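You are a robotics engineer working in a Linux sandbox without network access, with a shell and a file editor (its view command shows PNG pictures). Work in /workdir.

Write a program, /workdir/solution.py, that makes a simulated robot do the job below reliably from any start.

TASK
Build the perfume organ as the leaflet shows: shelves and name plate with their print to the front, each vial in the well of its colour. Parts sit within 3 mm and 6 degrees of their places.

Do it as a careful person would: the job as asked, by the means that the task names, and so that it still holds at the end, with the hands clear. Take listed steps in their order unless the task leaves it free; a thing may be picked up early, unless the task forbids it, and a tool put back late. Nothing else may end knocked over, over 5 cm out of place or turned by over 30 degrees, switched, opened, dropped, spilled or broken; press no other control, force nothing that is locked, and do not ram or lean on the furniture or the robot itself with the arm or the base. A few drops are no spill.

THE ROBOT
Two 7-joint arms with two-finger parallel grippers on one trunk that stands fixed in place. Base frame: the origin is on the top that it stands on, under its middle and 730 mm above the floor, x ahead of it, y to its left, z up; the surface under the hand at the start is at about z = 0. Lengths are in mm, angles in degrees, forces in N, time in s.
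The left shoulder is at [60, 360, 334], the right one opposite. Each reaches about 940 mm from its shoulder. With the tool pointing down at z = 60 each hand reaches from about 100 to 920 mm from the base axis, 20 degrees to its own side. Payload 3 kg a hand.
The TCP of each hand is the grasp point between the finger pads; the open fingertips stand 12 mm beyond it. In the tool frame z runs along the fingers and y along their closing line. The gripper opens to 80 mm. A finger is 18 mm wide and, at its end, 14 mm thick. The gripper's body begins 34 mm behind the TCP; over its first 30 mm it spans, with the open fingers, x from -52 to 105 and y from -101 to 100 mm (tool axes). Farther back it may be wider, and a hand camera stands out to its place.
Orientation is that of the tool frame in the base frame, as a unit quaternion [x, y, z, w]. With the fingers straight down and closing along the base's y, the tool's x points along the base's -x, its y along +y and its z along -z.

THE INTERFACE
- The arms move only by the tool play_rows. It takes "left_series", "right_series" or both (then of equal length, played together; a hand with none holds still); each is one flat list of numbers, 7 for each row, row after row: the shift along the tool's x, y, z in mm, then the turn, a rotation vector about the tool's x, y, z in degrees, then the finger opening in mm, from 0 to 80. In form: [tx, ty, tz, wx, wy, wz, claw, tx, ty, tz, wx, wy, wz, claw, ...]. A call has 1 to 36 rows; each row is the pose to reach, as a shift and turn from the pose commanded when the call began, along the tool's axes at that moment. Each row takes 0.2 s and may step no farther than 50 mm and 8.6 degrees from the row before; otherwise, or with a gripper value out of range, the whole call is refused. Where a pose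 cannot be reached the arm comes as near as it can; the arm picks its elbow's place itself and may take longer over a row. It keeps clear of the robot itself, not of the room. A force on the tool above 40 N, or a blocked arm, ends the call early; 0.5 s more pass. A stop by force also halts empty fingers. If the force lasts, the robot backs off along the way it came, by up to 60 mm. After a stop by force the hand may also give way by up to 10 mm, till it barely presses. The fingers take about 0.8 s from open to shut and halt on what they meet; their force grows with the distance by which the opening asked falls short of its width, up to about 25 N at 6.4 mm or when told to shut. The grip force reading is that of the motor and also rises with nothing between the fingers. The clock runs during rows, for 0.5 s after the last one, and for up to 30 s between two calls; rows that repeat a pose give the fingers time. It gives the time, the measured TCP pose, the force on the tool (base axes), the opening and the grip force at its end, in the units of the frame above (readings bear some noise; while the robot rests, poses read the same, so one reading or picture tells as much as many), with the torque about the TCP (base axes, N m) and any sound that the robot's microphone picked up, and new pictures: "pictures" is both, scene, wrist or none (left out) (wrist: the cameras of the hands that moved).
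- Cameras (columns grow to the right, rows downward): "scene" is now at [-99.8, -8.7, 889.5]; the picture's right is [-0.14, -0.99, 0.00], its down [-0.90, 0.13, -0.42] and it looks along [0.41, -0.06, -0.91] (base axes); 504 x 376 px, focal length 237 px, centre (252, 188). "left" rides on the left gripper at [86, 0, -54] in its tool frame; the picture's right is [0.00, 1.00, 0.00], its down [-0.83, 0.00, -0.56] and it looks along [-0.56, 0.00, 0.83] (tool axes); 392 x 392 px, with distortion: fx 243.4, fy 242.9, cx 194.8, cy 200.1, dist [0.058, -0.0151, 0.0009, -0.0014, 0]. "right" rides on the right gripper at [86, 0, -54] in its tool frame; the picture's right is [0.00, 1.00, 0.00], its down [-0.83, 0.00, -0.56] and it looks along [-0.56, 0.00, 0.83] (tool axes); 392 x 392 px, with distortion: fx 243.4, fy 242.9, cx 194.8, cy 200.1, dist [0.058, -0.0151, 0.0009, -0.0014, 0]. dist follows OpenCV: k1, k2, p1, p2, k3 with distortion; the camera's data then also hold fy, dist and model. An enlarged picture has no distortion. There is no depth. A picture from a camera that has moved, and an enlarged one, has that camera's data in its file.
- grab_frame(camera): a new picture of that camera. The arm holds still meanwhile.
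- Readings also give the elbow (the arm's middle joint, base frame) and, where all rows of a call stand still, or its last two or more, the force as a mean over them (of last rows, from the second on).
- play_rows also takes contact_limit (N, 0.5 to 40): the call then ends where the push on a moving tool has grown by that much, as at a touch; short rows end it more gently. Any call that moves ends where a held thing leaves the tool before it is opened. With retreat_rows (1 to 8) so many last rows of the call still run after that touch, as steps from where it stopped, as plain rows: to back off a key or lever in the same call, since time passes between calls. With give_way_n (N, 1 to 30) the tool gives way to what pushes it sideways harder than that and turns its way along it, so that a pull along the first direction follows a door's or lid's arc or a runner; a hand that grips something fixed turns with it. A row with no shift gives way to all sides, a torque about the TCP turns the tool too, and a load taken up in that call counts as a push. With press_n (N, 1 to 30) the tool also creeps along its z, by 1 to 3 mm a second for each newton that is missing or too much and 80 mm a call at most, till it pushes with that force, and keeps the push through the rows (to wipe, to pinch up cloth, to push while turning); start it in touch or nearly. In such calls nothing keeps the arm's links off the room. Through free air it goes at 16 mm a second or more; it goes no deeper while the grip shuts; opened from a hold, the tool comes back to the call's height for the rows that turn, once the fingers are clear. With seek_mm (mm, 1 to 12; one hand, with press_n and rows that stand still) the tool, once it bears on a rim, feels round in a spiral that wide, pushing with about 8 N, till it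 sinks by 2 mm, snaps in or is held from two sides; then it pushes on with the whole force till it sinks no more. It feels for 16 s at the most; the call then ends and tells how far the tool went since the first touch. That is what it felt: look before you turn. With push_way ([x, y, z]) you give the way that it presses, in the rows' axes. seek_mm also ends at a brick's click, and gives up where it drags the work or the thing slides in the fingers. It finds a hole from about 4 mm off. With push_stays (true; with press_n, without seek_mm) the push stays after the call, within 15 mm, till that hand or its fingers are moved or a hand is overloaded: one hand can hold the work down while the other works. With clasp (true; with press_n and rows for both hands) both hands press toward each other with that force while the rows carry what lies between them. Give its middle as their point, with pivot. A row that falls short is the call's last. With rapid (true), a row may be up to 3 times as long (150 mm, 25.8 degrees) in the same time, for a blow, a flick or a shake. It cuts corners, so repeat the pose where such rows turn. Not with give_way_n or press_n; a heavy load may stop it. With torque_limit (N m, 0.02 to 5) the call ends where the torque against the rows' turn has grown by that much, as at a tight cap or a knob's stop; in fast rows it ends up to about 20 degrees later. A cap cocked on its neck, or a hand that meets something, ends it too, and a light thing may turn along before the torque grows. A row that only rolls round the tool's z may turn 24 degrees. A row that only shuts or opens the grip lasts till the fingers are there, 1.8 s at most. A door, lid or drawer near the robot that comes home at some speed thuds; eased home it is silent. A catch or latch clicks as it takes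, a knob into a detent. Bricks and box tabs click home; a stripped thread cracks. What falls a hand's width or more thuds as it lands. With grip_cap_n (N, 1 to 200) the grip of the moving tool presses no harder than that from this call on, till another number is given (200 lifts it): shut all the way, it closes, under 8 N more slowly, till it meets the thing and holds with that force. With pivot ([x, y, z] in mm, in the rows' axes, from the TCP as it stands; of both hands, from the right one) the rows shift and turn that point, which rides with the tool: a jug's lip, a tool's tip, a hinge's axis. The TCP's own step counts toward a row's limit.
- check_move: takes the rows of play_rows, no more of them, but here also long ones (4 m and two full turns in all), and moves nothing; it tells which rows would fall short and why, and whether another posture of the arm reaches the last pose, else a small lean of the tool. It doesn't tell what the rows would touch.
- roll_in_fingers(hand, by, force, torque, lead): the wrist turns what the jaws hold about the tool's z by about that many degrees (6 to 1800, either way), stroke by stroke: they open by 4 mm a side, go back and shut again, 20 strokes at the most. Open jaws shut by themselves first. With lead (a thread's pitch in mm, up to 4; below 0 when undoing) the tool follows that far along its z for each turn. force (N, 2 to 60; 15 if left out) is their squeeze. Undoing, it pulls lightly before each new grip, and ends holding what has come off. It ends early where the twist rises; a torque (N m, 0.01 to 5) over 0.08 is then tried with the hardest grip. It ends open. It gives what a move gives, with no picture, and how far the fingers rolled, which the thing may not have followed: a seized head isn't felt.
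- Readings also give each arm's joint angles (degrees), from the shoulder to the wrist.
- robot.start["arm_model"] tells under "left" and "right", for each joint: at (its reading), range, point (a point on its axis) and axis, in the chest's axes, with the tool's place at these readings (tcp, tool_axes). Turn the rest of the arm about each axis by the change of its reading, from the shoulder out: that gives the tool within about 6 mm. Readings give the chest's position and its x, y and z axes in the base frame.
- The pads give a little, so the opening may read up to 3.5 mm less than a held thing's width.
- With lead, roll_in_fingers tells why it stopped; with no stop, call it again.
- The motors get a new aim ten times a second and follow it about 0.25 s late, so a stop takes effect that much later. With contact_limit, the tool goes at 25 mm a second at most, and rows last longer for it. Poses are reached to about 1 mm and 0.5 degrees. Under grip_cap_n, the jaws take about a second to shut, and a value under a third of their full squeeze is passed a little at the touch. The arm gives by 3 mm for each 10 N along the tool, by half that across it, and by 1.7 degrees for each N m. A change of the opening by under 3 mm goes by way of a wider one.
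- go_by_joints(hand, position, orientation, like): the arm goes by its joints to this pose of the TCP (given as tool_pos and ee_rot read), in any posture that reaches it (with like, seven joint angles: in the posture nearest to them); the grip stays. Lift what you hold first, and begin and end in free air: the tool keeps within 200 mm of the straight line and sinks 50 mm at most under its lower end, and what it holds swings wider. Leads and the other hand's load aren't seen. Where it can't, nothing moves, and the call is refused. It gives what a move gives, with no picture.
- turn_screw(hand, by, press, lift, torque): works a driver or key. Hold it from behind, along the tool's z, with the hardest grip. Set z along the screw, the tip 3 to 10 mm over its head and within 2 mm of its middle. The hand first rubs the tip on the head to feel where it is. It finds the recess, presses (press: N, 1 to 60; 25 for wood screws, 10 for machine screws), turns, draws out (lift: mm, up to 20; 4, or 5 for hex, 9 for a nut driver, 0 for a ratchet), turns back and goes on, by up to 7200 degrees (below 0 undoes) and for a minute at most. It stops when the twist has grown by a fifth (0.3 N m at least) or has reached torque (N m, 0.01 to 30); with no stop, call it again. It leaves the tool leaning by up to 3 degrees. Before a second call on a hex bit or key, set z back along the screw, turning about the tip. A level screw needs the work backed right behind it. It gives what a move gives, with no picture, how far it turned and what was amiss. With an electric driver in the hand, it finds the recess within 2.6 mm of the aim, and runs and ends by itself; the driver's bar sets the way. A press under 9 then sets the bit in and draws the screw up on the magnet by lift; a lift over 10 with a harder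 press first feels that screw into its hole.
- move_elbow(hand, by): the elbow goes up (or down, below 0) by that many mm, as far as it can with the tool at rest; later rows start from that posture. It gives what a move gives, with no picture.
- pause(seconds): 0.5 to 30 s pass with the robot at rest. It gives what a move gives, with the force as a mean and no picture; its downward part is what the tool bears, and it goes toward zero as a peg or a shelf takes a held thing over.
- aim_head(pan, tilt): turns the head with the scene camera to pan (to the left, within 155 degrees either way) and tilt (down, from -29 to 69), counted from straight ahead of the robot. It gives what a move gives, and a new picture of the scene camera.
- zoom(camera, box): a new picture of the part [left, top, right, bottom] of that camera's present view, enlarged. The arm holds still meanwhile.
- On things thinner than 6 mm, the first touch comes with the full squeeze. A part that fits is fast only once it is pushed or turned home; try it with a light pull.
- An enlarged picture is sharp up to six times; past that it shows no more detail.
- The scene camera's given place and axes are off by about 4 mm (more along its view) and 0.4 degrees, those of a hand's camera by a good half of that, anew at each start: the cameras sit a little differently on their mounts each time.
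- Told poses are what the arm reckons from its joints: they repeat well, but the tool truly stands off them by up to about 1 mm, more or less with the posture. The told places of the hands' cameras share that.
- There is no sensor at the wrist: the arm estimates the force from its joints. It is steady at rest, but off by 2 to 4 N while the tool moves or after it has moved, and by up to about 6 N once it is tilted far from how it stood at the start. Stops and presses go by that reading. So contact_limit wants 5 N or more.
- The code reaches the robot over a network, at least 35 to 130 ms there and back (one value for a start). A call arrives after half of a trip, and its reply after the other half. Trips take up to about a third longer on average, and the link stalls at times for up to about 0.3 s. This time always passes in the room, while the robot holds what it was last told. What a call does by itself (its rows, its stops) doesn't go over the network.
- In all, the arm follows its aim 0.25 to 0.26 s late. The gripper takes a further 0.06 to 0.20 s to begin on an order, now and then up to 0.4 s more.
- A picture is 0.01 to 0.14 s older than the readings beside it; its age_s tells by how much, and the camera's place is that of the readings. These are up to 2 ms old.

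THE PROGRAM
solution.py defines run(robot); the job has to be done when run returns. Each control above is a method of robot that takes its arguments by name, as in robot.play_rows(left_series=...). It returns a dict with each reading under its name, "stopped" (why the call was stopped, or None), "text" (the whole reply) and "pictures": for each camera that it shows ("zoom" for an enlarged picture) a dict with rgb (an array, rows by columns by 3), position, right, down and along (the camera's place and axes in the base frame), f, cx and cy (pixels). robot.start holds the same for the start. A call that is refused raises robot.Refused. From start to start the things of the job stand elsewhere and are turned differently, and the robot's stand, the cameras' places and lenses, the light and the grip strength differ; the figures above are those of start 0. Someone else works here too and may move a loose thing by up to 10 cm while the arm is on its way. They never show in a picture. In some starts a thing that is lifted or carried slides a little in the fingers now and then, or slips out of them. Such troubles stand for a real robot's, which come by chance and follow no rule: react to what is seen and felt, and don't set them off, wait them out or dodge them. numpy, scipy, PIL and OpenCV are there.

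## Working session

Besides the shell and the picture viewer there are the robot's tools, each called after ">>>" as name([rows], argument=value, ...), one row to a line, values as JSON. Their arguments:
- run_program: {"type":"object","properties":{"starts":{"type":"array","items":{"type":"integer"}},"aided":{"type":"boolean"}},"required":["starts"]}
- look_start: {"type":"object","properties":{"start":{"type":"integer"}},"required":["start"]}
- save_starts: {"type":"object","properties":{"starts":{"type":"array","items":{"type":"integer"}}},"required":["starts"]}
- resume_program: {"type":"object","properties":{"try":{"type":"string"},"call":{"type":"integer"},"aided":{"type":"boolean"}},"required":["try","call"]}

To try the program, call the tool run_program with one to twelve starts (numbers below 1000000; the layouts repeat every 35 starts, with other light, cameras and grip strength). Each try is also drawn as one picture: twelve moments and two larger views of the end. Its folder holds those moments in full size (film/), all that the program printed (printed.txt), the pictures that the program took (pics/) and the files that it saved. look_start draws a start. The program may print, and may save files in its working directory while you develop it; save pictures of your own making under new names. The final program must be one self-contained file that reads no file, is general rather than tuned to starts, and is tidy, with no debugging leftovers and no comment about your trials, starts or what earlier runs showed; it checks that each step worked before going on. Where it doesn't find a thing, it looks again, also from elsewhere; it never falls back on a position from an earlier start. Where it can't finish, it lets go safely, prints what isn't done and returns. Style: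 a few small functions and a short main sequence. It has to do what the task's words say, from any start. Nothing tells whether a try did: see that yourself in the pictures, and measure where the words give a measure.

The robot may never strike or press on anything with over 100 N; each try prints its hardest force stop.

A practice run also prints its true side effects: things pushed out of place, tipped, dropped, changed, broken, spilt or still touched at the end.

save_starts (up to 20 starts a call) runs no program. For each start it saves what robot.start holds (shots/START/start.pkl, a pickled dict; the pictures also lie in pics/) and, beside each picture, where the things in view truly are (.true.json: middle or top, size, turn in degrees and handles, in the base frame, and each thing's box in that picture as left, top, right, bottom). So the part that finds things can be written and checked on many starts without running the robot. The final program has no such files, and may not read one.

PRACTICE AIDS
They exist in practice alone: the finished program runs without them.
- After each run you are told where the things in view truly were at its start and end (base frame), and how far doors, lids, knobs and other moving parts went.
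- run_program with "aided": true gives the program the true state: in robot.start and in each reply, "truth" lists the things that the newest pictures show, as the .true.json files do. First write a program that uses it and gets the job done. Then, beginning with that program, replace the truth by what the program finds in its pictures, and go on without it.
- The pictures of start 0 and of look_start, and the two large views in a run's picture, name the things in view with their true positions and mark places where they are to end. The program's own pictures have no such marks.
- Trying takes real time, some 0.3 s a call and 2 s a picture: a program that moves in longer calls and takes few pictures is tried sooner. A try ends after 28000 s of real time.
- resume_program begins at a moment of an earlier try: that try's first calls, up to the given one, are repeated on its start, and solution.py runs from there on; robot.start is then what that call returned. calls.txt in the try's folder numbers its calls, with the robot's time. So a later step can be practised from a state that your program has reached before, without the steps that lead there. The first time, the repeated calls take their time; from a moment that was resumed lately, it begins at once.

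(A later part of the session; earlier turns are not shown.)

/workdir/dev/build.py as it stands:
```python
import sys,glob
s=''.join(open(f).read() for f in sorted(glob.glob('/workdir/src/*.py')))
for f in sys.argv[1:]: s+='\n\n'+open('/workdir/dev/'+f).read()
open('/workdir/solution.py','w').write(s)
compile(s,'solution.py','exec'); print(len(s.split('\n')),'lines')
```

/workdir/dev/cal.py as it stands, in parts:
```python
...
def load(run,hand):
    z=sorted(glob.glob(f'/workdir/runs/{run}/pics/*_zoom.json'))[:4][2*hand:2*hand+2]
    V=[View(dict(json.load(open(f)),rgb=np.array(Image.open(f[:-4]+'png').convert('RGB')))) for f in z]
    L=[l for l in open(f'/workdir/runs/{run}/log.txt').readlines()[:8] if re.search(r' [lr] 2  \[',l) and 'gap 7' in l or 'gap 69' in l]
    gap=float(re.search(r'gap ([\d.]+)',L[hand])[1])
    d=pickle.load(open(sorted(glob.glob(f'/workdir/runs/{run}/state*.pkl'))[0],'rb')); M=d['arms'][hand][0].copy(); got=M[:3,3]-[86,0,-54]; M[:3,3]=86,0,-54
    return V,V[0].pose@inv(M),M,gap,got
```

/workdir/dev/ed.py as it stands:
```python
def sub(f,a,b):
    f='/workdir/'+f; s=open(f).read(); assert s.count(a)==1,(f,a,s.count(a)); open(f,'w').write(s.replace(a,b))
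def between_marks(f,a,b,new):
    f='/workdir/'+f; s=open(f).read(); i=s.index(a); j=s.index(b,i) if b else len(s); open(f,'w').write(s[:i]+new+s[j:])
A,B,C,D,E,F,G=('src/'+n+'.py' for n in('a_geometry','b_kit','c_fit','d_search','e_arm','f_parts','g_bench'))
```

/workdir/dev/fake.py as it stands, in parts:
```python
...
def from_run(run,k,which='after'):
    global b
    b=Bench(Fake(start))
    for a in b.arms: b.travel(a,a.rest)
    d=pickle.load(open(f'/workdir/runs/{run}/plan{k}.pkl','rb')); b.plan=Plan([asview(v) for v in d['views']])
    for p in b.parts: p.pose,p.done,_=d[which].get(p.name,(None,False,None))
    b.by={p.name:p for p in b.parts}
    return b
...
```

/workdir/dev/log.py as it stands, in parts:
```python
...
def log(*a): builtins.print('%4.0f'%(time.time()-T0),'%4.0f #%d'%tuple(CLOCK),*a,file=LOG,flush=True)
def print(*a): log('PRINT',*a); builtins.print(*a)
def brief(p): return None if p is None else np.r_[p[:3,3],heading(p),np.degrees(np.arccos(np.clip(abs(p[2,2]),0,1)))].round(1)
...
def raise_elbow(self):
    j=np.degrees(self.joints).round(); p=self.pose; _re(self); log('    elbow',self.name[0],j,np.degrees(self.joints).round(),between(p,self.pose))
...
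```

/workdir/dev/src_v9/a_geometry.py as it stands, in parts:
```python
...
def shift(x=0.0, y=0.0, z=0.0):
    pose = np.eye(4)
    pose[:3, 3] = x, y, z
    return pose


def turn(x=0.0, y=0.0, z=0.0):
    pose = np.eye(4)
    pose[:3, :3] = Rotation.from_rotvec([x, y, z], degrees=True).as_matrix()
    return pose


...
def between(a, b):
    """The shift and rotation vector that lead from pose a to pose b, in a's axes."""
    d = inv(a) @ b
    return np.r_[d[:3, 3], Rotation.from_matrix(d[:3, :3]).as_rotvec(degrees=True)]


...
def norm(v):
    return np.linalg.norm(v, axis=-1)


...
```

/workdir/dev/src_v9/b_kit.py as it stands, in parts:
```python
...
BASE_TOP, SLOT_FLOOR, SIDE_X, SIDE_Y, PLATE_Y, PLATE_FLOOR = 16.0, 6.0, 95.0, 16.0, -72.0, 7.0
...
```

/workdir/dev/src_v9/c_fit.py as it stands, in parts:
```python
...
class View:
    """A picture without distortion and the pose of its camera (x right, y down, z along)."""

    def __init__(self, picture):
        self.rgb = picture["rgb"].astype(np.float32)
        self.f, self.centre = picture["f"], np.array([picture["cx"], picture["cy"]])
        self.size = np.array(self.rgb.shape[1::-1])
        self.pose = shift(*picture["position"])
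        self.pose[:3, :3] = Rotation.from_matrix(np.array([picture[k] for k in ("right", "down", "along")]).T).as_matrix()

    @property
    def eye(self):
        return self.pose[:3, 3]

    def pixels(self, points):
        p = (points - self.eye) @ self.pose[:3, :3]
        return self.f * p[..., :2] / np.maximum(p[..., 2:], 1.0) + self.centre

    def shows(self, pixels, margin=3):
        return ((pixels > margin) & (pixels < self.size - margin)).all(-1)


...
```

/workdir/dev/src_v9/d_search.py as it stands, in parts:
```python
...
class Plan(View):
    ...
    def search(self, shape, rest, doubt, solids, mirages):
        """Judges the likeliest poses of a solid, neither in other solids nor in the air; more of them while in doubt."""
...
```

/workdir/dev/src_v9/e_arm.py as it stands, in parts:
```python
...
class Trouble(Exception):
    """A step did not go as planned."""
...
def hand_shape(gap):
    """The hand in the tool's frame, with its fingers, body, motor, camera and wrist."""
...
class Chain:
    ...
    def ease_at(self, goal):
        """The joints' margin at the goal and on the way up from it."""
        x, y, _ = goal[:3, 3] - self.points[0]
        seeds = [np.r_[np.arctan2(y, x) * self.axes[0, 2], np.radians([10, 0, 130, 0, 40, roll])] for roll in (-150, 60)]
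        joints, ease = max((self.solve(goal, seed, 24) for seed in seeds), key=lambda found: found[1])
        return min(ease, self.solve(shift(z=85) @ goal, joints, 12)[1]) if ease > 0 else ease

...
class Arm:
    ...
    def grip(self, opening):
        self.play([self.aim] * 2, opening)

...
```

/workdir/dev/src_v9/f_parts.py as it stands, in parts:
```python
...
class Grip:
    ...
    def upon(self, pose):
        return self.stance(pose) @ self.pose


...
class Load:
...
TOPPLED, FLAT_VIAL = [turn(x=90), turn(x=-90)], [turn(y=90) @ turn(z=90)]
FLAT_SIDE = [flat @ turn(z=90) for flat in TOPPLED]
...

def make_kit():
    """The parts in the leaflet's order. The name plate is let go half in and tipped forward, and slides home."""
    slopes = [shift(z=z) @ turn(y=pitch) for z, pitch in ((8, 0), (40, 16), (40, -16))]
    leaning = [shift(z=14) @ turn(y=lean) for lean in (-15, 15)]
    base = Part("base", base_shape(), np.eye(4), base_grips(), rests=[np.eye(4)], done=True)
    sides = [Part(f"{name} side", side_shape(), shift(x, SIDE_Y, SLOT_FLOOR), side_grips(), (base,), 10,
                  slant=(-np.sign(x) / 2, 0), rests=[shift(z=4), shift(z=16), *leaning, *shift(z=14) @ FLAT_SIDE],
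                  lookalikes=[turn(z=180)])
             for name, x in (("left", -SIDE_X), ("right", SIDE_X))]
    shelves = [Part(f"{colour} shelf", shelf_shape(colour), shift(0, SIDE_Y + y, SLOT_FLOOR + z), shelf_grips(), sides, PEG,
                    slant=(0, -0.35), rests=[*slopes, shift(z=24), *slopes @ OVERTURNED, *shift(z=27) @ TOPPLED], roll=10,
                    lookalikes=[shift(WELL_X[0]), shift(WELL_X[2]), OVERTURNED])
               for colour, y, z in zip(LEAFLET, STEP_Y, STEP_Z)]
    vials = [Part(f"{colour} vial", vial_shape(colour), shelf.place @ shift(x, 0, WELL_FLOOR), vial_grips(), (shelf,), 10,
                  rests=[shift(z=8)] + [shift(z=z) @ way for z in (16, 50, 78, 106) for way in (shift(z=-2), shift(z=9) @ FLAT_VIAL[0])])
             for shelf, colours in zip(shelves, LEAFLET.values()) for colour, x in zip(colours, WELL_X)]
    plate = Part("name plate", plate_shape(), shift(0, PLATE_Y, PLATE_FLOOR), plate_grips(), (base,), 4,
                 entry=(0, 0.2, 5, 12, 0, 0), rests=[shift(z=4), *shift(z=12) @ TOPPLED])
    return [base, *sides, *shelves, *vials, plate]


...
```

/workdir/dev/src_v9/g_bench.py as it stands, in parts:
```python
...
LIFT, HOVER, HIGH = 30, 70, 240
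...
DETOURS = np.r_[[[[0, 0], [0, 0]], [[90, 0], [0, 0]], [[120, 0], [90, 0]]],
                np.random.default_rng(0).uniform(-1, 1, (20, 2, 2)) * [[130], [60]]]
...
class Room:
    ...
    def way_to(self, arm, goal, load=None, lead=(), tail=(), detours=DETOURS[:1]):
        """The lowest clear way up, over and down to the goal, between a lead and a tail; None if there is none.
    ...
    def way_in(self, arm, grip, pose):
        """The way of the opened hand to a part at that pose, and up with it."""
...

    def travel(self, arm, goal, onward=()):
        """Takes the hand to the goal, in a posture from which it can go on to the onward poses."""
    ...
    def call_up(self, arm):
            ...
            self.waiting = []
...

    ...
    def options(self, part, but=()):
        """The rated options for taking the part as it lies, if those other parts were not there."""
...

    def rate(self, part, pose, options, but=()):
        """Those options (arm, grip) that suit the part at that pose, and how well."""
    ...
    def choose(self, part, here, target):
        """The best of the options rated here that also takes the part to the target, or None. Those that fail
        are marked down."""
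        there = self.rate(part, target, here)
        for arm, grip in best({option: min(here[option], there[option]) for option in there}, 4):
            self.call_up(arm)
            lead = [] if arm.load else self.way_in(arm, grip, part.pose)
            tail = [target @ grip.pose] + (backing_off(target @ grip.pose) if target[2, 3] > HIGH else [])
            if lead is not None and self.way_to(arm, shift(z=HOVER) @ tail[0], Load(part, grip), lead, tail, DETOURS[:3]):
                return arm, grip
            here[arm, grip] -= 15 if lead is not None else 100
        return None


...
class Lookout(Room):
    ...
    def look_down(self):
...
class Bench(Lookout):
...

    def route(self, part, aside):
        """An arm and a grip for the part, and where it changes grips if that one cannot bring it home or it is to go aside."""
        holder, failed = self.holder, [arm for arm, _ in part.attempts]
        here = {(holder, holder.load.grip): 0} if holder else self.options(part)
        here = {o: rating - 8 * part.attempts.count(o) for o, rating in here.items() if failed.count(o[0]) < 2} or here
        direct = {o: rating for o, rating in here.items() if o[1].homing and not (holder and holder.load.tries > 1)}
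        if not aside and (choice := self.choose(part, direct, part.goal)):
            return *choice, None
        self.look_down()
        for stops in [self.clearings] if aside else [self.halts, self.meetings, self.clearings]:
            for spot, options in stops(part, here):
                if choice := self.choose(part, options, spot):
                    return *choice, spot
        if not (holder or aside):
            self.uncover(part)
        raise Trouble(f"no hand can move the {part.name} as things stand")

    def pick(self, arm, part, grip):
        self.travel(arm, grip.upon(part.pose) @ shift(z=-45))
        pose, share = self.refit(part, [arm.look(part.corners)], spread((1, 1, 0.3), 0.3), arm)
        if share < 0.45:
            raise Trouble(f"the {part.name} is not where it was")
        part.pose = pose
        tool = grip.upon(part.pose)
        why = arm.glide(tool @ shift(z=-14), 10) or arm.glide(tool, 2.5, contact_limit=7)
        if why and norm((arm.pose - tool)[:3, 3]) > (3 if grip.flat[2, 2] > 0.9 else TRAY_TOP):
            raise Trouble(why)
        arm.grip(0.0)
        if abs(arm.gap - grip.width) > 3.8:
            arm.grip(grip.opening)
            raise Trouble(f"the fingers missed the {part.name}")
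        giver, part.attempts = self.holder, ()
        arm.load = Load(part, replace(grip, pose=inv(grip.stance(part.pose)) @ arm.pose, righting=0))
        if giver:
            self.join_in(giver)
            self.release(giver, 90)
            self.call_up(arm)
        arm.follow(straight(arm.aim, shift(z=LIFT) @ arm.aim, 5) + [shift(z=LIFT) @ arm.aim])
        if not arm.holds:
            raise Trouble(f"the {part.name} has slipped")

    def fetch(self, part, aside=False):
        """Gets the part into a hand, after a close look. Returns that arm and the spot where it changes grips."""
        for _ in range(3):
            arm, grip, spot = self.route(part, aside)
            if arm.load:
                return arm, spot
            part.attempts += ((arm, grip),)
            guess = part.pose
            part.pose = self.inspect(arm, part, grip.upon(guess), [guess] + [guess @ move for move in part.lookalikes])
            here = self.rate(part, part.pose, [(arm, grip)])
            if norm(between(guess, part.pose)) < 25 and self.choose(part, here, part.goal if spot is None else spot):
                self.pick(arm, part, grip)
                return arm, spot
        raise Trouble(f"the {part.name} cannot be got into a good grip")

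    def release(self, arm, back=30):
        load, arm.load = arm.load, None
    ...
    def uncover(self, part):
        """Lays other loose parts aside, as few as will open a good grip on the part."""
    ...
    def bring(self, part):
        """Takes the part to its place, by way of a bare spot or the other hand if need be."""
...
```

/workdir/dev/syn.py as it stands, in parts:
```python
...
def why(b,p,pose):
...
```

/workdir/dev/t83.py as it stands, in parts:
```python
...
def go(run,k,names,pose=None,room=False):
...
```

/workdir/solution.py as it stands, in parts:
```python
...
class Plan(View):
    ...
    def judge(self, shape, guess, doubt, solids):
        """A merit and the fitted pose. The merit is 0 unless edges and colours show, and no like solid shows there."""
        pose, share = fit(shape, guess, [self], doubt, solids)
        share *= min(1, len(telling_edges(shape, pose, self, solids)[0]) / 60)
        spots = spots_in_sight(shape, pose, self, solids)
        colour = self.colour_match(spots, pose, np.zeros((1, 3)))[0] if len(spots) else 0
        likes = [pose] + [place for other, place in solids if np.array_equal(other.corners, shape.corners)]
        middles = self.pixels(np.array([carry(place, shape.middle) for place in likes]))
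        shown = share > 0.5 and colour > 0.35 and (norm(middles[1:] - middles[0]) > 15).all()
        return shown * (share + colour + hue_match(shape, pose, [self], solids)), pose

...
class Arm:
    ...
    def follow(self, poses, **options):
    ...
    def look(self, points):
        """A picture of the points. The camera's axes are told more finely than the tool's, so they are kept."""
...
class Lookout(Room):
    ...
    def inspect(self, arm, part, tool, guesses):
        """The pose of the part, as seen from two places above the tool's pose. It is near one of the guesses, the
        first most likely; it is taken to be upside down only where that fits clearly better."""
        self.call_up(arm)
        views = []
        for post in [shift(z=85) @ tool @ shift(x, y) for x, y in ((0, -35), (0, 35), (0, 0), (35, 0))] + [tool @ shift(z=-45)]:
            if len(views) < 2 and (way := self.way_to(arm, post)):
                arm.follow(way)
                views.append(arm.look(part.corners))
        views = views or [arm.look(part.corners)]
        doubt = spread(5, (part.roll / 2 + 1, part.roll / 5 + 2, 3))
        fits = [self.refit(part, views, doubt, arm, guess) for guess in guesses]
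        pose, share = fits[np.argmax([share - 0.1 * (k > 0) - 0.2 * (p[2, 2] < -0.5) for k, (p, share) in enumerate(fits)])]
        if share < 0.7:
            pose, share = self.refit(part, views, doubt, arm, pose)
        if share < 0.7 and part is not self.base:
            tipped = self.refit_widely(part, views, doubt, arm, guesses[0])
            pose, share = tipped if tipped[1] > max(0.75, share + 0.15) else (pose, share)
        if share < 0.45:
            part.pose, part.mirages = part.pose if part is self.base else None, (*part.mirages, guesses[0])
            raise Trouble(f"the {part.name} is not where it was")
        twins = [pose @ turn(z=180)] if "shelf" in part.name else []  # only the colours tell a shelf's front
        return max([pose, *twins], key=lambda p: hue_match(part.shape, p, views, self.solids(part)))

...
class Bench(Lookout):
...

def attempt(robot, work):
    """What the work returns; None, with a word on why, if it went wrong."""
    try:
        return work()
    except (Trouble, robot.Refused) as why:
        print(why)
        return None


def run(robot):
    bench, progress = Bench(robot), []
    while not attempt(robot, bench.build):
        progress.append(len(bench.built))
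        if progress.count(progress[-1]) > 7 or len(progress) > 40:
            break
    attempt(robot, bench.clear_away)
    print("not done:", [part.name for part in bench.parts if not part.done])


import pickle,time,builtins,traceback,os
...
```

View /workdir/dev/m.png

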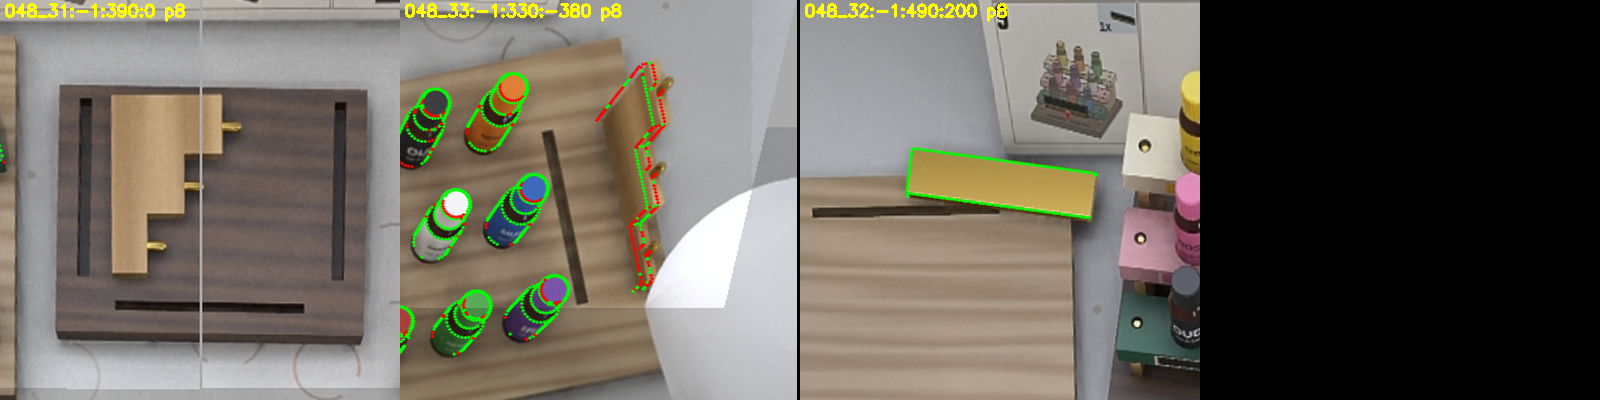

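```bash
cd /workdir/dev; cat > t93.py <<'EOF'
from t69 import *
b=from_run(sys.argv[1],int(sys.argv[2])); p=b.by[sys.argv[3]]
for q in b.parts: q.placed_with=q.done and q is not b.base or None
if len(sys.argv)>4: p.pose=shift(*map(float,sys.argv[4:7]))@turn(z=float(sys.argv[7]))
print(brief(p.pose)); why(b,p,p.pose); why(b,p,p.goal)
here=b.options(p); print([(x.name[0],p.grips.index(g),round(v)) for (x,g),v in here.items()])
if 'side' in p.name:
  arm=b.arms[1]; b.call_up(arm)
  for (a,g) in here:
    if a is arm:
        t=time.time(); w=b.way_in(a,g,p.pose); print(p.grips.index(g),'way_in',w and len(w),time.time()-t)
        tool=g.upon(p.pose); print('   ease',[round(a.chain.ease_at(q)) for q in (tool,tool@shift(z=-45),shift(z=30)@tool)])
        if w:
            for tg in (p.goal,):
                r=b.way_to(a,shift(z=HOVER)@tg@g.pose,Load(p,g),w,[tg@g.pose],DETOURS[:3]); print('   on',r and len(r))
EOF
export OMP_NUM_THREADS=1 OPENBLAS_NUM_THREADS=1
(timeout 100 python3 t93.py 048_start33 2 'left side' 330.4 -397.4 3.9 -78.2 > /tmp/a.txt 2>&1; timeout 50 python3 t93.py 048_start32 8 'name plate' >> /tmp/a.txt 2>&1) & timeout 100 python3 t93.py 048_start31 5 'left side' 316 -406 4 -104; wait; cat /tmp/a.txt; tail -n 70 ../runs/048_start32/log.txt | grep -v "seen\|END" | cut -c1-180 | tail -22
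```

```text
[ 316. -406.    4. -104.    0.    0.]
 0 g8 l e-28 c-13 r e-4 c-546; 1 g8 l e-72 c-88 r e12 c-591; 2 g8 l e30 c62 r e-105 c-506; 3 g-10; 4 g-60; 5 g8 l e-28 c23 r e-4 c-546; 6 g8 l e29 c62 r e6 c-506; 7 g8 l e-73 c-1 r e12 c-562; 8 g8 l e-111 c-24 r e23 c-574; 9 g8 l e-150 c-49 r e33 c-588; 10 g-23; 11 g-23; 12 g-23; 13 g-23; 14 g-23; 15 g-23; 16 g-38; 17 g-39; 18 g-37; 19 g-38; 20 g-37; 21 g-39;
 0 g8 l e29 c-302 r e54 c-182; 1 g8 l e42 c-352 r e65 c-245; 2 g8 l e21 c-258 r e45 c-123; 3 g8 l e24 c-232 r e37 c-87; 4 g8 l e23 c-213 r e34 c-59; 5 g8 l e29 c-302 r e54 c-165; 6 g8 l e19 c-258 r e45 c-123; 7 g8 l e42 c-315 r e65 c-183; 8 g8 l e53 c-328 r e58 c-200; 9 g-16; 10 g-29; 11 g-30; 12 g-29; 13 g-29; 14 g-29; 15 g-30; 16 g-41; 17 g-40; 18 g-38; 19 g-41; 20 g-38; 21 g-40;
[('l', 2, 6), ('l', 6, 4), ('r', 1, 18), ('r', 6, 9), ('r', 7, 16), ('r', 8, 18), ('r', 9, 16)]
1 way_in 37 0.2587745189666748
   ease [12, 15, 12]
   on 62
6 way_in None 3.9090750217437744
   ease [6, -238, -139]
7 way_in 19 0.059525251388549805
   ease [12, 15, 12]
   on 44
8 way_in 19 0.05489826202392578
   ease [23, 27, 23]
   on 44
9 way_in 20 0.054766178131103516
   ease [33, 40, 33]
   on 45
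[ 330.4 -397.4    3.9  -78.2    0.     0. ]
 0 g8 l e-4 c-24 r e1 c-529; 1 g8 l e-25 c-97 r e14 c-546; 2 g8 l e25 c46 r e10 c-520; 3 g8 l e23 c92 r e2 c-517; 4 g-25; 5 g8 l e-5 c6 r e1 c-529; 6 g8 l e25 c46 r e-121 c-520; 7 g8 l e-28 c-16 r e14 c-546; 8 g8 l e-47 c-37 r e24 c-561; 9 g8 l e-71 c-61 r e34 c-575; 10 g-24; 11 g-24; 12 g-24; 13 g-24; 14 g-24; 15 g-24; 16 g-39; 17 g-39; 18 g-39; 19 g-39; 20 g-39; 21 g-39;
 0 g8 l e24 c-273 r e48 c-155; 1 g8 l e37 c-317 r e57 c-218; 2 g8 l e18 c-237 r e41 c-96; 3 g8 l e20 c-217 r e38 c-59; 4 g8 l e18 c-205 r e42 c-32; 5 g8 l e24 c-273 r e48 c-138; 6 g8 l e14 c-237 r e41 c-96; 7 g8 l e37 c-292 r e57 c-155; 8 g8 l e47 c-303 r e63 c-173; 9 g8 l e57 c-316 r e55 c-193; 10 g-29; 11 g-29; 12 g-29; 13 g-29; 14 g-29; 15 g-29; 16 g-30; 17 g-35; 18 g-42; 19 g-30; 20 g-42; 21 g-35;
[('l', 2, 7), ('l', 6, 5), ('r', 1, 20), ('r', 2, 16), ('r', 7, 17), ('r', 8, 18), ('r', 9, 16)]
1 way_in 41 0.26493382453918457
   ease [14, 16, 14]
   on 63
2 way_in 28 2.401796817779541
   ease [10, -75, -57]
   on None
7 way_in 21 0.06909513473510742
   ease [14, 16, 14]
   on 43
8 way_in 21 0.060181379318237305
   ease [24, 29, 24]
   on 42
9 way_in 23 0.08051419258117676
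   ease [34, 41, 34]
   on 44
[489.33 202.03  12.59  83.14  89.91  -1.06]
 0 g-71; 1 g-100; 2 g-35; 3 g-39; 4 g-33; 5 g-35; 6 g-33; 7 g-39; 8 g-38; 9 g-38; 10 g-37; 11 g-38; 12 g-37; 13 g-38; 14 g-88; 15 g-91; 16 g-89; 17 g-88; 18 g-89; 19 g-91; 20 g-73; 21 g-56; 22 g-92; 23 g-73; 24 g-92; 25 g-56;
 0 g3 l e53 c8 r e11 c-214; 1 g3 l e16 c-233 r e61 c-11; 2 g-72; 3 g-54; 4 g-71; 5 g-72; 6 g-71; 7 g-54; 8 g-68; 9 g-50; 10 g-67; 11 g-68; 12 g-67; 13 g-50; 14 g-25; 15 g-25; 16 g-25; 17 g-25; 18 g-25; 19 g-25; 20 g-25; 21 g-25; 22 g-25; 23 g-25; 24 g-25; 25 g-25;
[]
1988 1094 #930   -> left [-66.01  -0.2   35.84  -0.28 -33.96  -0.15] ('NOTE spot', array([270., -50.,   0.,  90.,   0.]))
1988 1094 #930 set_down left
1995 1102 #932     l 22  [455.2, 174.6, 203.8] gap 0.0 F [-1.9, -0.1, 1.2] heard: thud | stopped in row 10 (left hand): the held thing left the tool; the commanded pose is now the 
1995 1102 #932 PRINT stopped in row 10 (left hand): the held thing left the tool; the commanded pose is now the measured one
1997 1103 #933     l 2  [455.3, 175.7, 203.9] gap 0.0 F [-1.7, 0.6, 0.7]  err [0.1 1.1 0.1]  
1997 1103 #933 survey 6
2020 1112 #935     l 21  [218.1, 799.9, 419.8] gap 0.0 F [-0.8, 0.0, 0.7]  err [-1.9 -0.1 -0.2]  [-153, 69, 121, 118, -56, 105, 35]
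2021 1114 #936     elbow l [-153.   69.  121.  118.  -56.  105.   35.] [-163.   55.  119.  120.  -46.   93.   28.] [ 0.02 -0.36 -0.1  -0.16  0.04 -0.  ]
2039 1114 #940   NOTE name plate [489.3 202.   12.6  83.1  89.9] False
2039 1114 #940 install name plate
2039 1114 #940 route name plate
2063 1114 #944 PRINT no hand can move the name plate as things stand
2063 1114 #944 survey 7
2080 1114 #948 install name plate
2080 1114 #948 route name plate
2100 1114 #952 PRINT no hand can move the name plate as things stand
2100 1114 #952 survey 8
2116 1114 #956 install name plate
2116 1114 #956 route name plate
2131 1114 #960 PRINT no hand can move the name plate as things stand
2131 1114 #960 clear_away
2131 1114 #960 PRINT not done: ['name plate']
```

```bash
cd /workdir/dev; cat > e73.py <<'EOF'
from ed import *
# rests on the base
sub(F,"""rests=[shift(z=4), shift(z=16), *leaning, *shift(z=14) @ FLAT_SIDE],""","""rests=[shift(z=4), shift(z=16), *leaning, *lying(FLAT_SIDE)],""")
sub(F,"""rests=[shift(z=4), *shift(z=12) @ TOPPLED])""","""rests=[shift(z=4), *lying(TOPPLED)])""")
sub(F,"""def make_kit():""","""def lying(flats):
    \"\"\"Resting poses of a thin part that has fallen over on the table, or on a tray or the base.\"\"\"
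    return [shift(z=z) @ flat for z in (8, BASE_TOP + 2.5) for flat in flats]


def make_kit():""")
# options that cannot be reached are tried once
sub(G,"""min(here[option], there[option]) for option in there}, 4):""","""min(here[option], there[option]) for option in there if here[option] > -np.inf}, 4):""")
sub(G,"""15 if lead is not None else 100""","""15 if lead is not None else np.inf""")
between_marks(G,"    def route(self, part, aside):","    def pick(self",'''    def route_with(self, part, here, aside):
        """One of the options rated here, and where the part changes grips if that one cannot bring it home or it is to go aside."""
        direct = {o: rating for o, rating in here.items() if o[1].homing and not (o[0].load and o[0].load.tries > 1)}
        if not aside and (choice := self.choose(part, direct, part.goal)):
            return *choice, None
        self.look_down()
        for stops in [self.clearings] if aside else [self.halts, self.meetings, self.clearings]:
            here = {o: rating for o, rating in here.items() if min(rating, direct.get(o, 0)) > -np.inf}
            for spot, options in stops(part, here):
                if choice := self.choose(part, options, spot):
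                    return *choice, spot
        return None

    def route(self, part, aside):
        """An arm, a grip and perhaps a stop on the way for the part. An arm that has failed twice comes last."""
        if self.busy and self.busy.sags:
            self.busy.raise_elbow()
        holder, failed = self.holder, [arm for arm, _ in part.attempts]
        here = {(holder, holder.load.grip): 0} if holder else self.options(part)
        for tired in (False, True):
            options = {o: rating - 8 * part.attempts.count(o) for o, rating in here.items() if (failed.count(o[0]) > 1) == tired}
            if options and (found := self.route_with(part, options, aside)):
                return found
        if not (holder or aside):
            self.uncover(part)
        raise Trouble(f"no hand can move the {part.name} as things stand")

''')
sub(G,"""        self.travel(arm, grip.upon(part.pose) @ shift(z=-45))
        pose, share""","""        tool = grip.upon(part.pose)
        self.travel(arm, tool @ shift(z=-45), [tool, shift(z=LIFT) @ tool])
        pose, share""")
sub(G,"""            here = self.rate(part, part.pose, [(arm, grip)])
            if norm(between(guess, part.pose)) < 25 and self.choose(part, here, part.goal if spot is None else spot):
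                self.pick(arm, part, grip)
                return arm, spot
""","""            here = self.rate(part, part.pose, [(arm, grip)])
            for _ in range(2 if here and norm(between(guess, part.pose)) < 25 else 0):
                if self.choose(part, dict(here), part.goal if spot is None else spot):
                    self.pick(arm, part, grip)
                    return arm, spot
                self.call_up(None)
""")
sub(E,"""    @property
    def solid(self):
        return hand_shape(self.gap), self.pose
""","""    @property
    def sags(self):
        \"\"\"Whether the elbow has swung far down to the side.\"\"\"
        return abs(np.sin(self.joints[1]) * np.sin(self.joints[2])) > 0.45

    @property
    def solid(self):
        return hand_shape(self.gap), self.pose
""")
EOF
python3 e73.py; cat log.py | grep -n "route\|choose\|def pick\|elbow" ; python3 - <<'EOF'
import re,glob,numpy as np
for f in sorted(glob.glob('/workdir/runs/04[678]_start*/log.txt')):
    v=[]
    for l in open(f):
        m=re.search(r'#\d+ +([lr]) .*\[(-?\d+), (-?\d+), (-?\d+), (-?\d+), (-?\d+), (-?\d+), (-?\d+)\]',l)
        if m: j=np.radians([int(x) for x in m.groups()[1:]]); v.append(abs(np.sin(j[1])*np.sin(j[2])))
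    v=np.array(v or [0]); print(f[14:26],len(v),(v>.3).sum(),(v>.45).sum(),v.max().round(2),end=' | ')
EOF
export OMP_NUM_THREADS=1 OPENBLAS_NUM_THREADS=1; echo; timeout 200 python3 t92.py 048_start31:2
```

```text
74:for _n in("straighten","lay_aside","hand_over",'pick','put','install','route','set_down','clear_away'):
80:            if n=='route': log('  ->',r[0].name,between(np.eye(4),r[1].pose@turn(x=180)),'' if r[2] is None else ('NOTE spot',brief(r[2])))
93:_re=Arm.raise_elbow
94:def raise_elbow(self):
95:    j=np.degrees(self.joints).round(); p=self.pose; _re(self); log('    elbow',self.name[0],j,np.degrees(self.joints).round(),between(p,self.pose))
96:Arm.raise_elbow=raise_elbow
046_start0/l 26 4 2 0.78 | 046_start1/l 21 4 3 0.75 | 046_start13/ 47 8 3 0.78 | 046_start17/ 54 11 0 0.42 | 046_start2/l 45 21 16 0.9 | 046_start3/l 27 2 2 0.51 | 046_start8/l 57 22 21 0.96 | 046_start9/l 49 22 15 0.84 | 047_start20/ 50 11 8 0.98 | 047_start21/ 2 0 0 0.24 | 047_start22/ 11 0 0 0.26 | 047_start23/ 104 2 0 0.39 | 047_start24/ 8 0 0 0.24 | 047_start46/ 14 0 0 0.21 | 047_start49/ 45 10 7 0.78 | 047_start50/ 70 47 33 0.98 | 047_start52/ 44 32 29 0.98 | 047_start53/ 45 7 4 0.9 | 048_start25/ 45 20 16 0.92 | 048_start26/ 43 9 3 0.75 | 048_start27/ 43 5 1 0.65 | 048_start28/ 48 4 1 0.58 | 048_start29/ 47 9 5 0.91 | 048_start30/ 46 21 12 0.8 | 048_start31/ 39 0 0 0.21 | 048_start32/ 48 23 21 0.94 | 048_start33/ 9 0 0 0.26 | 048_start34/ 38 8 4 0.63 | 
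    left side 1.57 [397.19  66.44  25.24   2.48  71.15  67.88]
048_start31 2 53s
```

```bash
cd /workdir/dev; cat > t94.py <<'EOF'
from t83 import *
if sys.argv[1]=='a':
    for yaw in (0,180,70):
      for f in FLAT_SIDE[:1+(yaw==0)]:
        q=shift(397,19,20)@turn(z=yaw)@f@shift(z=-47); print(brief(q))
        go('048_start31',1,['left side']+['right side']*(yaw==0),q)
else:
    go('048_start33',1,['left side','right side','cream shelf','rose shelf','teal shelf'])
    b=from_run('048_start33',2); p=b.by['left side']; p.attempts=((b.arms[1],p.grips[1]),(b.arms[1],p.grips[7])); t=time.time(); b.bring(p); print(time.time()-t)
EOF
export OMP_NUM_THREADS=1 OPENBLAS_NUM_THREADS=1; (timeout 250 python3 t94.py a 2>&1 | cut -c1-200 > /tmp/a.txt) & timeout 250 python3 t94.py b | cut -c1-200; wait; cat /tmp/a.txt; sed -n '/def pick/,/for seed in/p' t49.py
```

```text
== 048_start33
left side [('l', [0, 16, -16, 89], 4), ('l', [0, 16, 16, -89], 2), ('r', [0, -16, 16, 89], 17), ('r', [0, 16, -16, 89], 13), ('r', [0, -16, -16, -89], 15), ('r', [0, -27, -27, -87], 15), ('r', [0, -39
   pick left side right 1
   put right
right side [('l', [0, 0, 0, 90], 20), ('l', [0, -16, 16, 89], 16), ('l', [0, 16, -16, 89], 9), ('l', [0, 0, 0, -90], 15), ('l', [0, 16, 16, -89], 7), ('l', [0, -16, -16, -89], 14), ('l', [0, -27, -27,
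   pick right side right 1
   put right
cream shelf [('l', [0, 0, -40, 0], 11), ('l', [-45, 0, -20, 0], 4), ('l', [-45, -31, 0, 177], 4), ('l', [45, 0, -40, 0], 1), ('l', [-85, 0, 20, 0], -1), ('r', [-28, 0, 0, -90], 21), ('r', [-28, 0, 0, 
   pick cream shelf right 0
   put right
rose shelf [('l', [28, 0, 0, -90], 14), ('l', [28, 0, 0, 90], 12), ('l', [0, 0, 20, 0], 6), ('l', [0, 0, -20, 0], 2), ('l', [0, 0, -40, 0], 0), ('l', [0, -31, 0, 177], 1), ('l', [0, 31, 0, 177], 6), (
   pick rose shelf right 0
   put right
teal shelf [('l', [0, 62, 0, 169], 7), ('l', [-45, 62, 0, 169], -1), ('l', [45, 31, 0, 177], 2), ('l', [45, 62, 0, 169], 10), ('l', [85, 31, 0, 177], 4), ('r', [-28, 0, 0, -90], 16), ('r', [-28, 0, 0,
   pick teal shelf right 2
   put right
9s
   pick left side right 8
   put right
7.9024364948272705
[397.    66.    20.    45.    35.18 -84.92]
== 048_start31
left side [('l', [10, -69, 69, -69], 10), ('l', [10, 69, 69, 69], 10), ('r', [10, -69, 69, -69], 10), ('r', [10, 69, 69, 69], 10)]
   pick left side right 10
   pick left side left 1
   meet [[0, 0, -1], [-1, 0, 0], [0, 1, 0]] giver z [-0.  1. -0.] x [-0. -0. -1.] taker 1 [ 0.9  0.  -0.3] [ 0.3 -0.   0.9]
   put left
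right side [('l', [0, 16, -16, 89], 9), ('l', [0, 16, 16, -89], 7), ('r', [0, -16, 16, 89], 18), ('r', [0, 16, -16, 89], 16), ('r', [0, 16, 16, -89], 9), ('r', [0, -16, -16, -89], 16), ('r', [0, -27, 
   pick right side right 1
   put right
6s
[397.   -28.    20.    45.   -35.18  84.92]
== 048_start31
left side [('l', [-10, 69, -69, -69], 10), ('l', [-10, -69, -69, 69], 10), ('r', [-10, 69, -69, -69], 10), ('r', [-10, -69, -69, 69], 10)]
   pick left side left 16
   pick left side right 1
   meet [[0, 0, -1], [-1, 0, 0], [0, 1, 0]] giver z [ 0. -1.  0.] x [-0. -0. -1.] taker 1 [ 0.9  0.  -0.3] [ 0.3 -0.   0.9]
   put right
right side [('l', [0, 16, -16, 89], 6), ('l', [0, 16, 16, -89], 4), ('r', [0, -16, 16, 89], 21), ('r', [0, 16, -16, 89], 19), ('r', [0, 16, 16, -89], 12), ('r', [0, -16, -16, -89], 19), ('r', [0, -27,
   pick right side right 1
   put right
6s
[ 397.    -28.     20.   -135.     35.18  -84.92]
== 048_start31
left side [('l', [10, -69, 69, -69], 10), ('l', [10, 69, 69, 69], 10), ('r', [10, -69, 69, -69], 10), ('r', [10, 69, 69, 69], 10)]
   pick left side right 10
   pick left side left 1
   meet [[0, 0, -1], [-1, 0, 0], [0, 1, 0]] giver z [-0.  1. -0.] x [-0. -0. -1.] taker 1 [ 0.9  0.  -0.3] [ 0.3 -0.   0.9]
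   put left
6s
[352.83  35.07  20.   115.    35.18 -84.92]
== 048_start31
left side [('l', [10, -69, 69, -69], 10), ('l', [10, 69, 69, 69], 5), ('r', [10, -69, 69, -69], 10), ('r', [10, 69, 69, 69], 10)]
   pick left side right 10
   pick left side left 1
   meet [[0, 0, -1], [-1, 0, 0], [0, 1, 0]] giver z [-0.  1. -0.] x [-0. -0. -1.] taker 1 [ 0.9  0.  -0.3] [ 0.3 -0.   0.9]
   put left
4s
def pick(self,arm,part,grip):
    self.travel(arm,grip.upon(part.pose)@shift(z=-45)); follow(arm,[grip.upon(part.pose)]); arm.gap=grip.width
    giver=self.holder; arm.load=Load(part,grip)
    if giver:
        print('   meet',part.pose[:3,:3].round().astype(int).tolist(),'giver z',giver.aim[:3,2].round(1),'x',giver.aim[:3,0].round(1),'taker',part.grips.index(grip),arm.aim[:3,2].round(1),arm.aim[:3,0].round(1))
        self.join_in(giver); giver.load=None; follow(giver,straight(giver.aim,giver.aim@shift(z=-90)))
        try: self.call_up(arm)
        except Trouble:
            print("joints",np.degrees(giver.joints).round()); w=Room.way_to; verbose(); self.way_to(giver,giver.rest); Room.way_to=w; raise
    follow(arm,[shift(z=30)@arm.aim]); part.pose=arm.aim@arm.load.hold
Bench.pick=pick
def sight_load(self,arm): arm.load.part.pose=arm.aim@arm.load.hold; return True
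Bench.sight_load=sight_load
Bench.inspect=lambda s,arm,part,tool,g:part.pose
def put(self,arm): self.travel(arm,arm.load.part.above(HOVER)@arm.load.grip.pose); print('   put',arm.name)
Bench.put=put
def set_down(self,arm,spot): self.travel(arm,shift(z=HOVER)@spot@arm.load.grip.pose); arm.load.part.pose=spot; arm.load=None; print('   set down',brief(spot))
Bench.set_down=set_down
for seed in range(int(sys.argv[1]),int(sys.argv[2])):
```

```bash
cd /workdir/dev; cat > e74.py <<'EOF'
from ed import *
sub(G,"""        views = []
        for post in [shift(z=85) @ tool @ shift(x, y) for x, y in ((0, -35), (0, 35), (0, 0), (35, 0))] + [tool @ shift(z=-45)]:
            if len(views) < 2 and (way := self.way_to(arm, post)):
                arm.follow(way)
                views.append(arm.look(part.corners))
""","""        posts, views = [shift(z=85) @ tool @ shift(x, y) for x, y in ((0, -35), (0, 35), (0, 0), (35, 0))], []
        for detours in (DETOURS[:1], DETOURS[1:3]):
            for post in () if views else [*posts, tool @ shift(z=-45)]:
                if len(views) < 2 and (way := self.way_to(arm, post, detours=detours)):
                    arm.follow(way)
                    views.append(arm.look(part.corners))
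""")
between_marks(G,"def attempt(robot, work):",None,'''def attempt(robot, work):
    """What the work returns, or else why it went wrong."""
    try:
        return work()
    except (Trouble, robot.Refused) as why:
        print(why)
        return str(why)


def run(robot):
    bench, progress, setbacks = Bench(robot), [], []
    while (outcome := attempt(robot, bench.build)) is not True:
        progress.append(len(bench.built))
        setbacks.append((progress[-1], outcome))
        if setbacks.count(setbacks[-1]) > 4 or progress.count(progress[-1]) > 8 or len(progress) > 40:
            break
    attempt(robot, bench.clear_away)
    print("not done:", [part.name for part in bench.parts if not part.done])
''')
EOF
python3 e74.py; cd ..; cp -r src dev/src_v10; python3 dev/build.py log.py; grep -n "attempt\|def run" dev/log.py; python3 -m pyflakes solution.py 2>&1 | head; cd dev; timeout 100 python3 - <<'EOF'
from syn import *
b=from_run('048_start33',1); p=b.by['left side']; p.pose=shift(330.4,-397.4,3.9)@turn(z=-78.2)
Arm.look=lambda s,pts:(print('look',brief(s.aim)),None)[1]
Lookout.refit=lambda s,part,v,d,a,g=None:(part.pose,0.9)
sys.modules[Bench.__module__].__dict__['hue_match']=lambda *a:0
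for k in (1,7,9):
    b.arms[1].opening=24
    try: print(k,brief(b.inspect(b.arms[1],p,p.grips[k].upon(p.pose),[p.pose])))
    except Exception as e: print(k,repr(e))
    print(b.choose(p,b.rate(p,p.pose,[(b.arms[1],p.grips[k])]),p.goal) is not None); b.call_up(None)
EOF
```

```text
1627 lines
90:def run(robot):
python3.13: No module named pyflakes
look [ 355.55 -356.39  163.9    11.8   177.27    0.  ]
look [ 369.86 -424.91  163.9    11.8   177.27    0.  ]
1 [ 330.4 -397.4    3.9  -78.2    0.     0. ]
True
look [ 369.86 -424.91  163.9  -168.2   177.27   -0.  ]
look [ 355.55 -356.39  163.9  -168.2   177.27   -0.  ]
7 [ 330.4 -397.4    3.9  -78.2    0.     0. ]
True
look [ 369.86 -424.91  163.9  -168.2   163.14   -0.  ]
look [ 355.55 -356.39  163.9  -168.2   163.14   -0.  ]
9 [ 330.4 -397.4    3.9  -78.2    0.     0. ]
True
```

```bash
cd /workdir; sed -n 66,110p dev/log.py
```

```text
            d=f(**k); TRUTH.update({t['name']:t for t in d.get('truth') or ()}); CLOCK[0]=d.get('clock',CLOCK[0]); CLOCK[1]+=1
            if n=='check_move' and 'every row' not in d['text']: log('  check:',d['text'][:200].replace('\n',' | '))
            if n in('play_rows','go_by_joints'):
                h=k.get('hand') or ('left' if 'left_series' in k else 'right')
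                extra=[l for l in d['text'].split('\n') if not l.startswith(('left_','right_','chest','head','clock','left joints','right joints')) and 'stops so far' not in l[:40]]
                s.last=('   ',h[0],len(k.get(h+'_series',[]))//7,{a:b for a,b in k.items() if 'series' not in a} or '',d[h+'_tool_pos'],'gap',d[h+'_finger_gap'],'F',d[h+'_ft_force'],' | '.join(extra).replace('the force on the tool changed by as much as was asked; the commanded pose now lies on the row\'s line, as far along as the tool got','touch')[:330])
            return d
        return call
for _n in("straighten","lay_aside","hand_over",'pick','put','install','route','set_down','clear_away'):
    def _w(f,n):
        def g(self,*a,**k):
            log(n,*[x.name for x in a if hasattr(x,'name')])
            if n=='install': pickle.dump(dict(parts=state(self),busy=self.busy and self.busy.name,arms=[(x.mount,x.opening) for x in self.arms]),open('state%d.pkl'%CLOCK[1],'wb'))
            r=f(self,*a,**k)
            if n=='route': log('  ->',r[0].name,between(np.eye(4),r[1].pose@turn(x=180)),'' if r[2] is None else ('NOTE spot',brief(r[2])))
            if n=='install': log('  sits',between(a[0].seat,a[0].pose))
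            return r
        return g
    if hasattr(Bench,_n): setattr(Bench,_n,_w(getattr(Bench,_n),_n))
_play=Arm.play
def play(self,poses,*a,**k):
    r=_play(self,poses,*a,**k); log(*self.robot.last,'err',(self.pose-poses[-1])[:3,3].round(1),r and 'contact_limit' not in k and 'WHY '+r or '',len(poses)>7 and 'contact_limit' not in k and np.degrees(self.joints).round().astype(int).tolist() or ''); return r
Arm.play=play
_run=run
def run(robot):
    try: _run(Spy(robot)); TRUTH and log('TILTS',{n[:9]:t['tilt'] for n,t in TRUTH.items() if t['tilt']>1})
    except Exception: log('TROUBLE',traceback.format_exc()); raise
_re=Arm.raise_elbow
def raise_elbow(self):
    j=np.degrees(self.joints).round(); p=self.pose; _re(self); log('    elbow',self.name[0],j,np.degrees(self.joints).round(),between(p,self.pose))
Arm.raise_elbow=raise_elbow
_ah=Lookout.align_head
def align_head(self):
    p=self.head.whole.pose.copy(); _ah(self); log('  head off',(self.head.whole.pose-p)[:3,3],*[a.mount[:3,3]-LENS for a in self.arms])
Lookout.align_head=align_head
```

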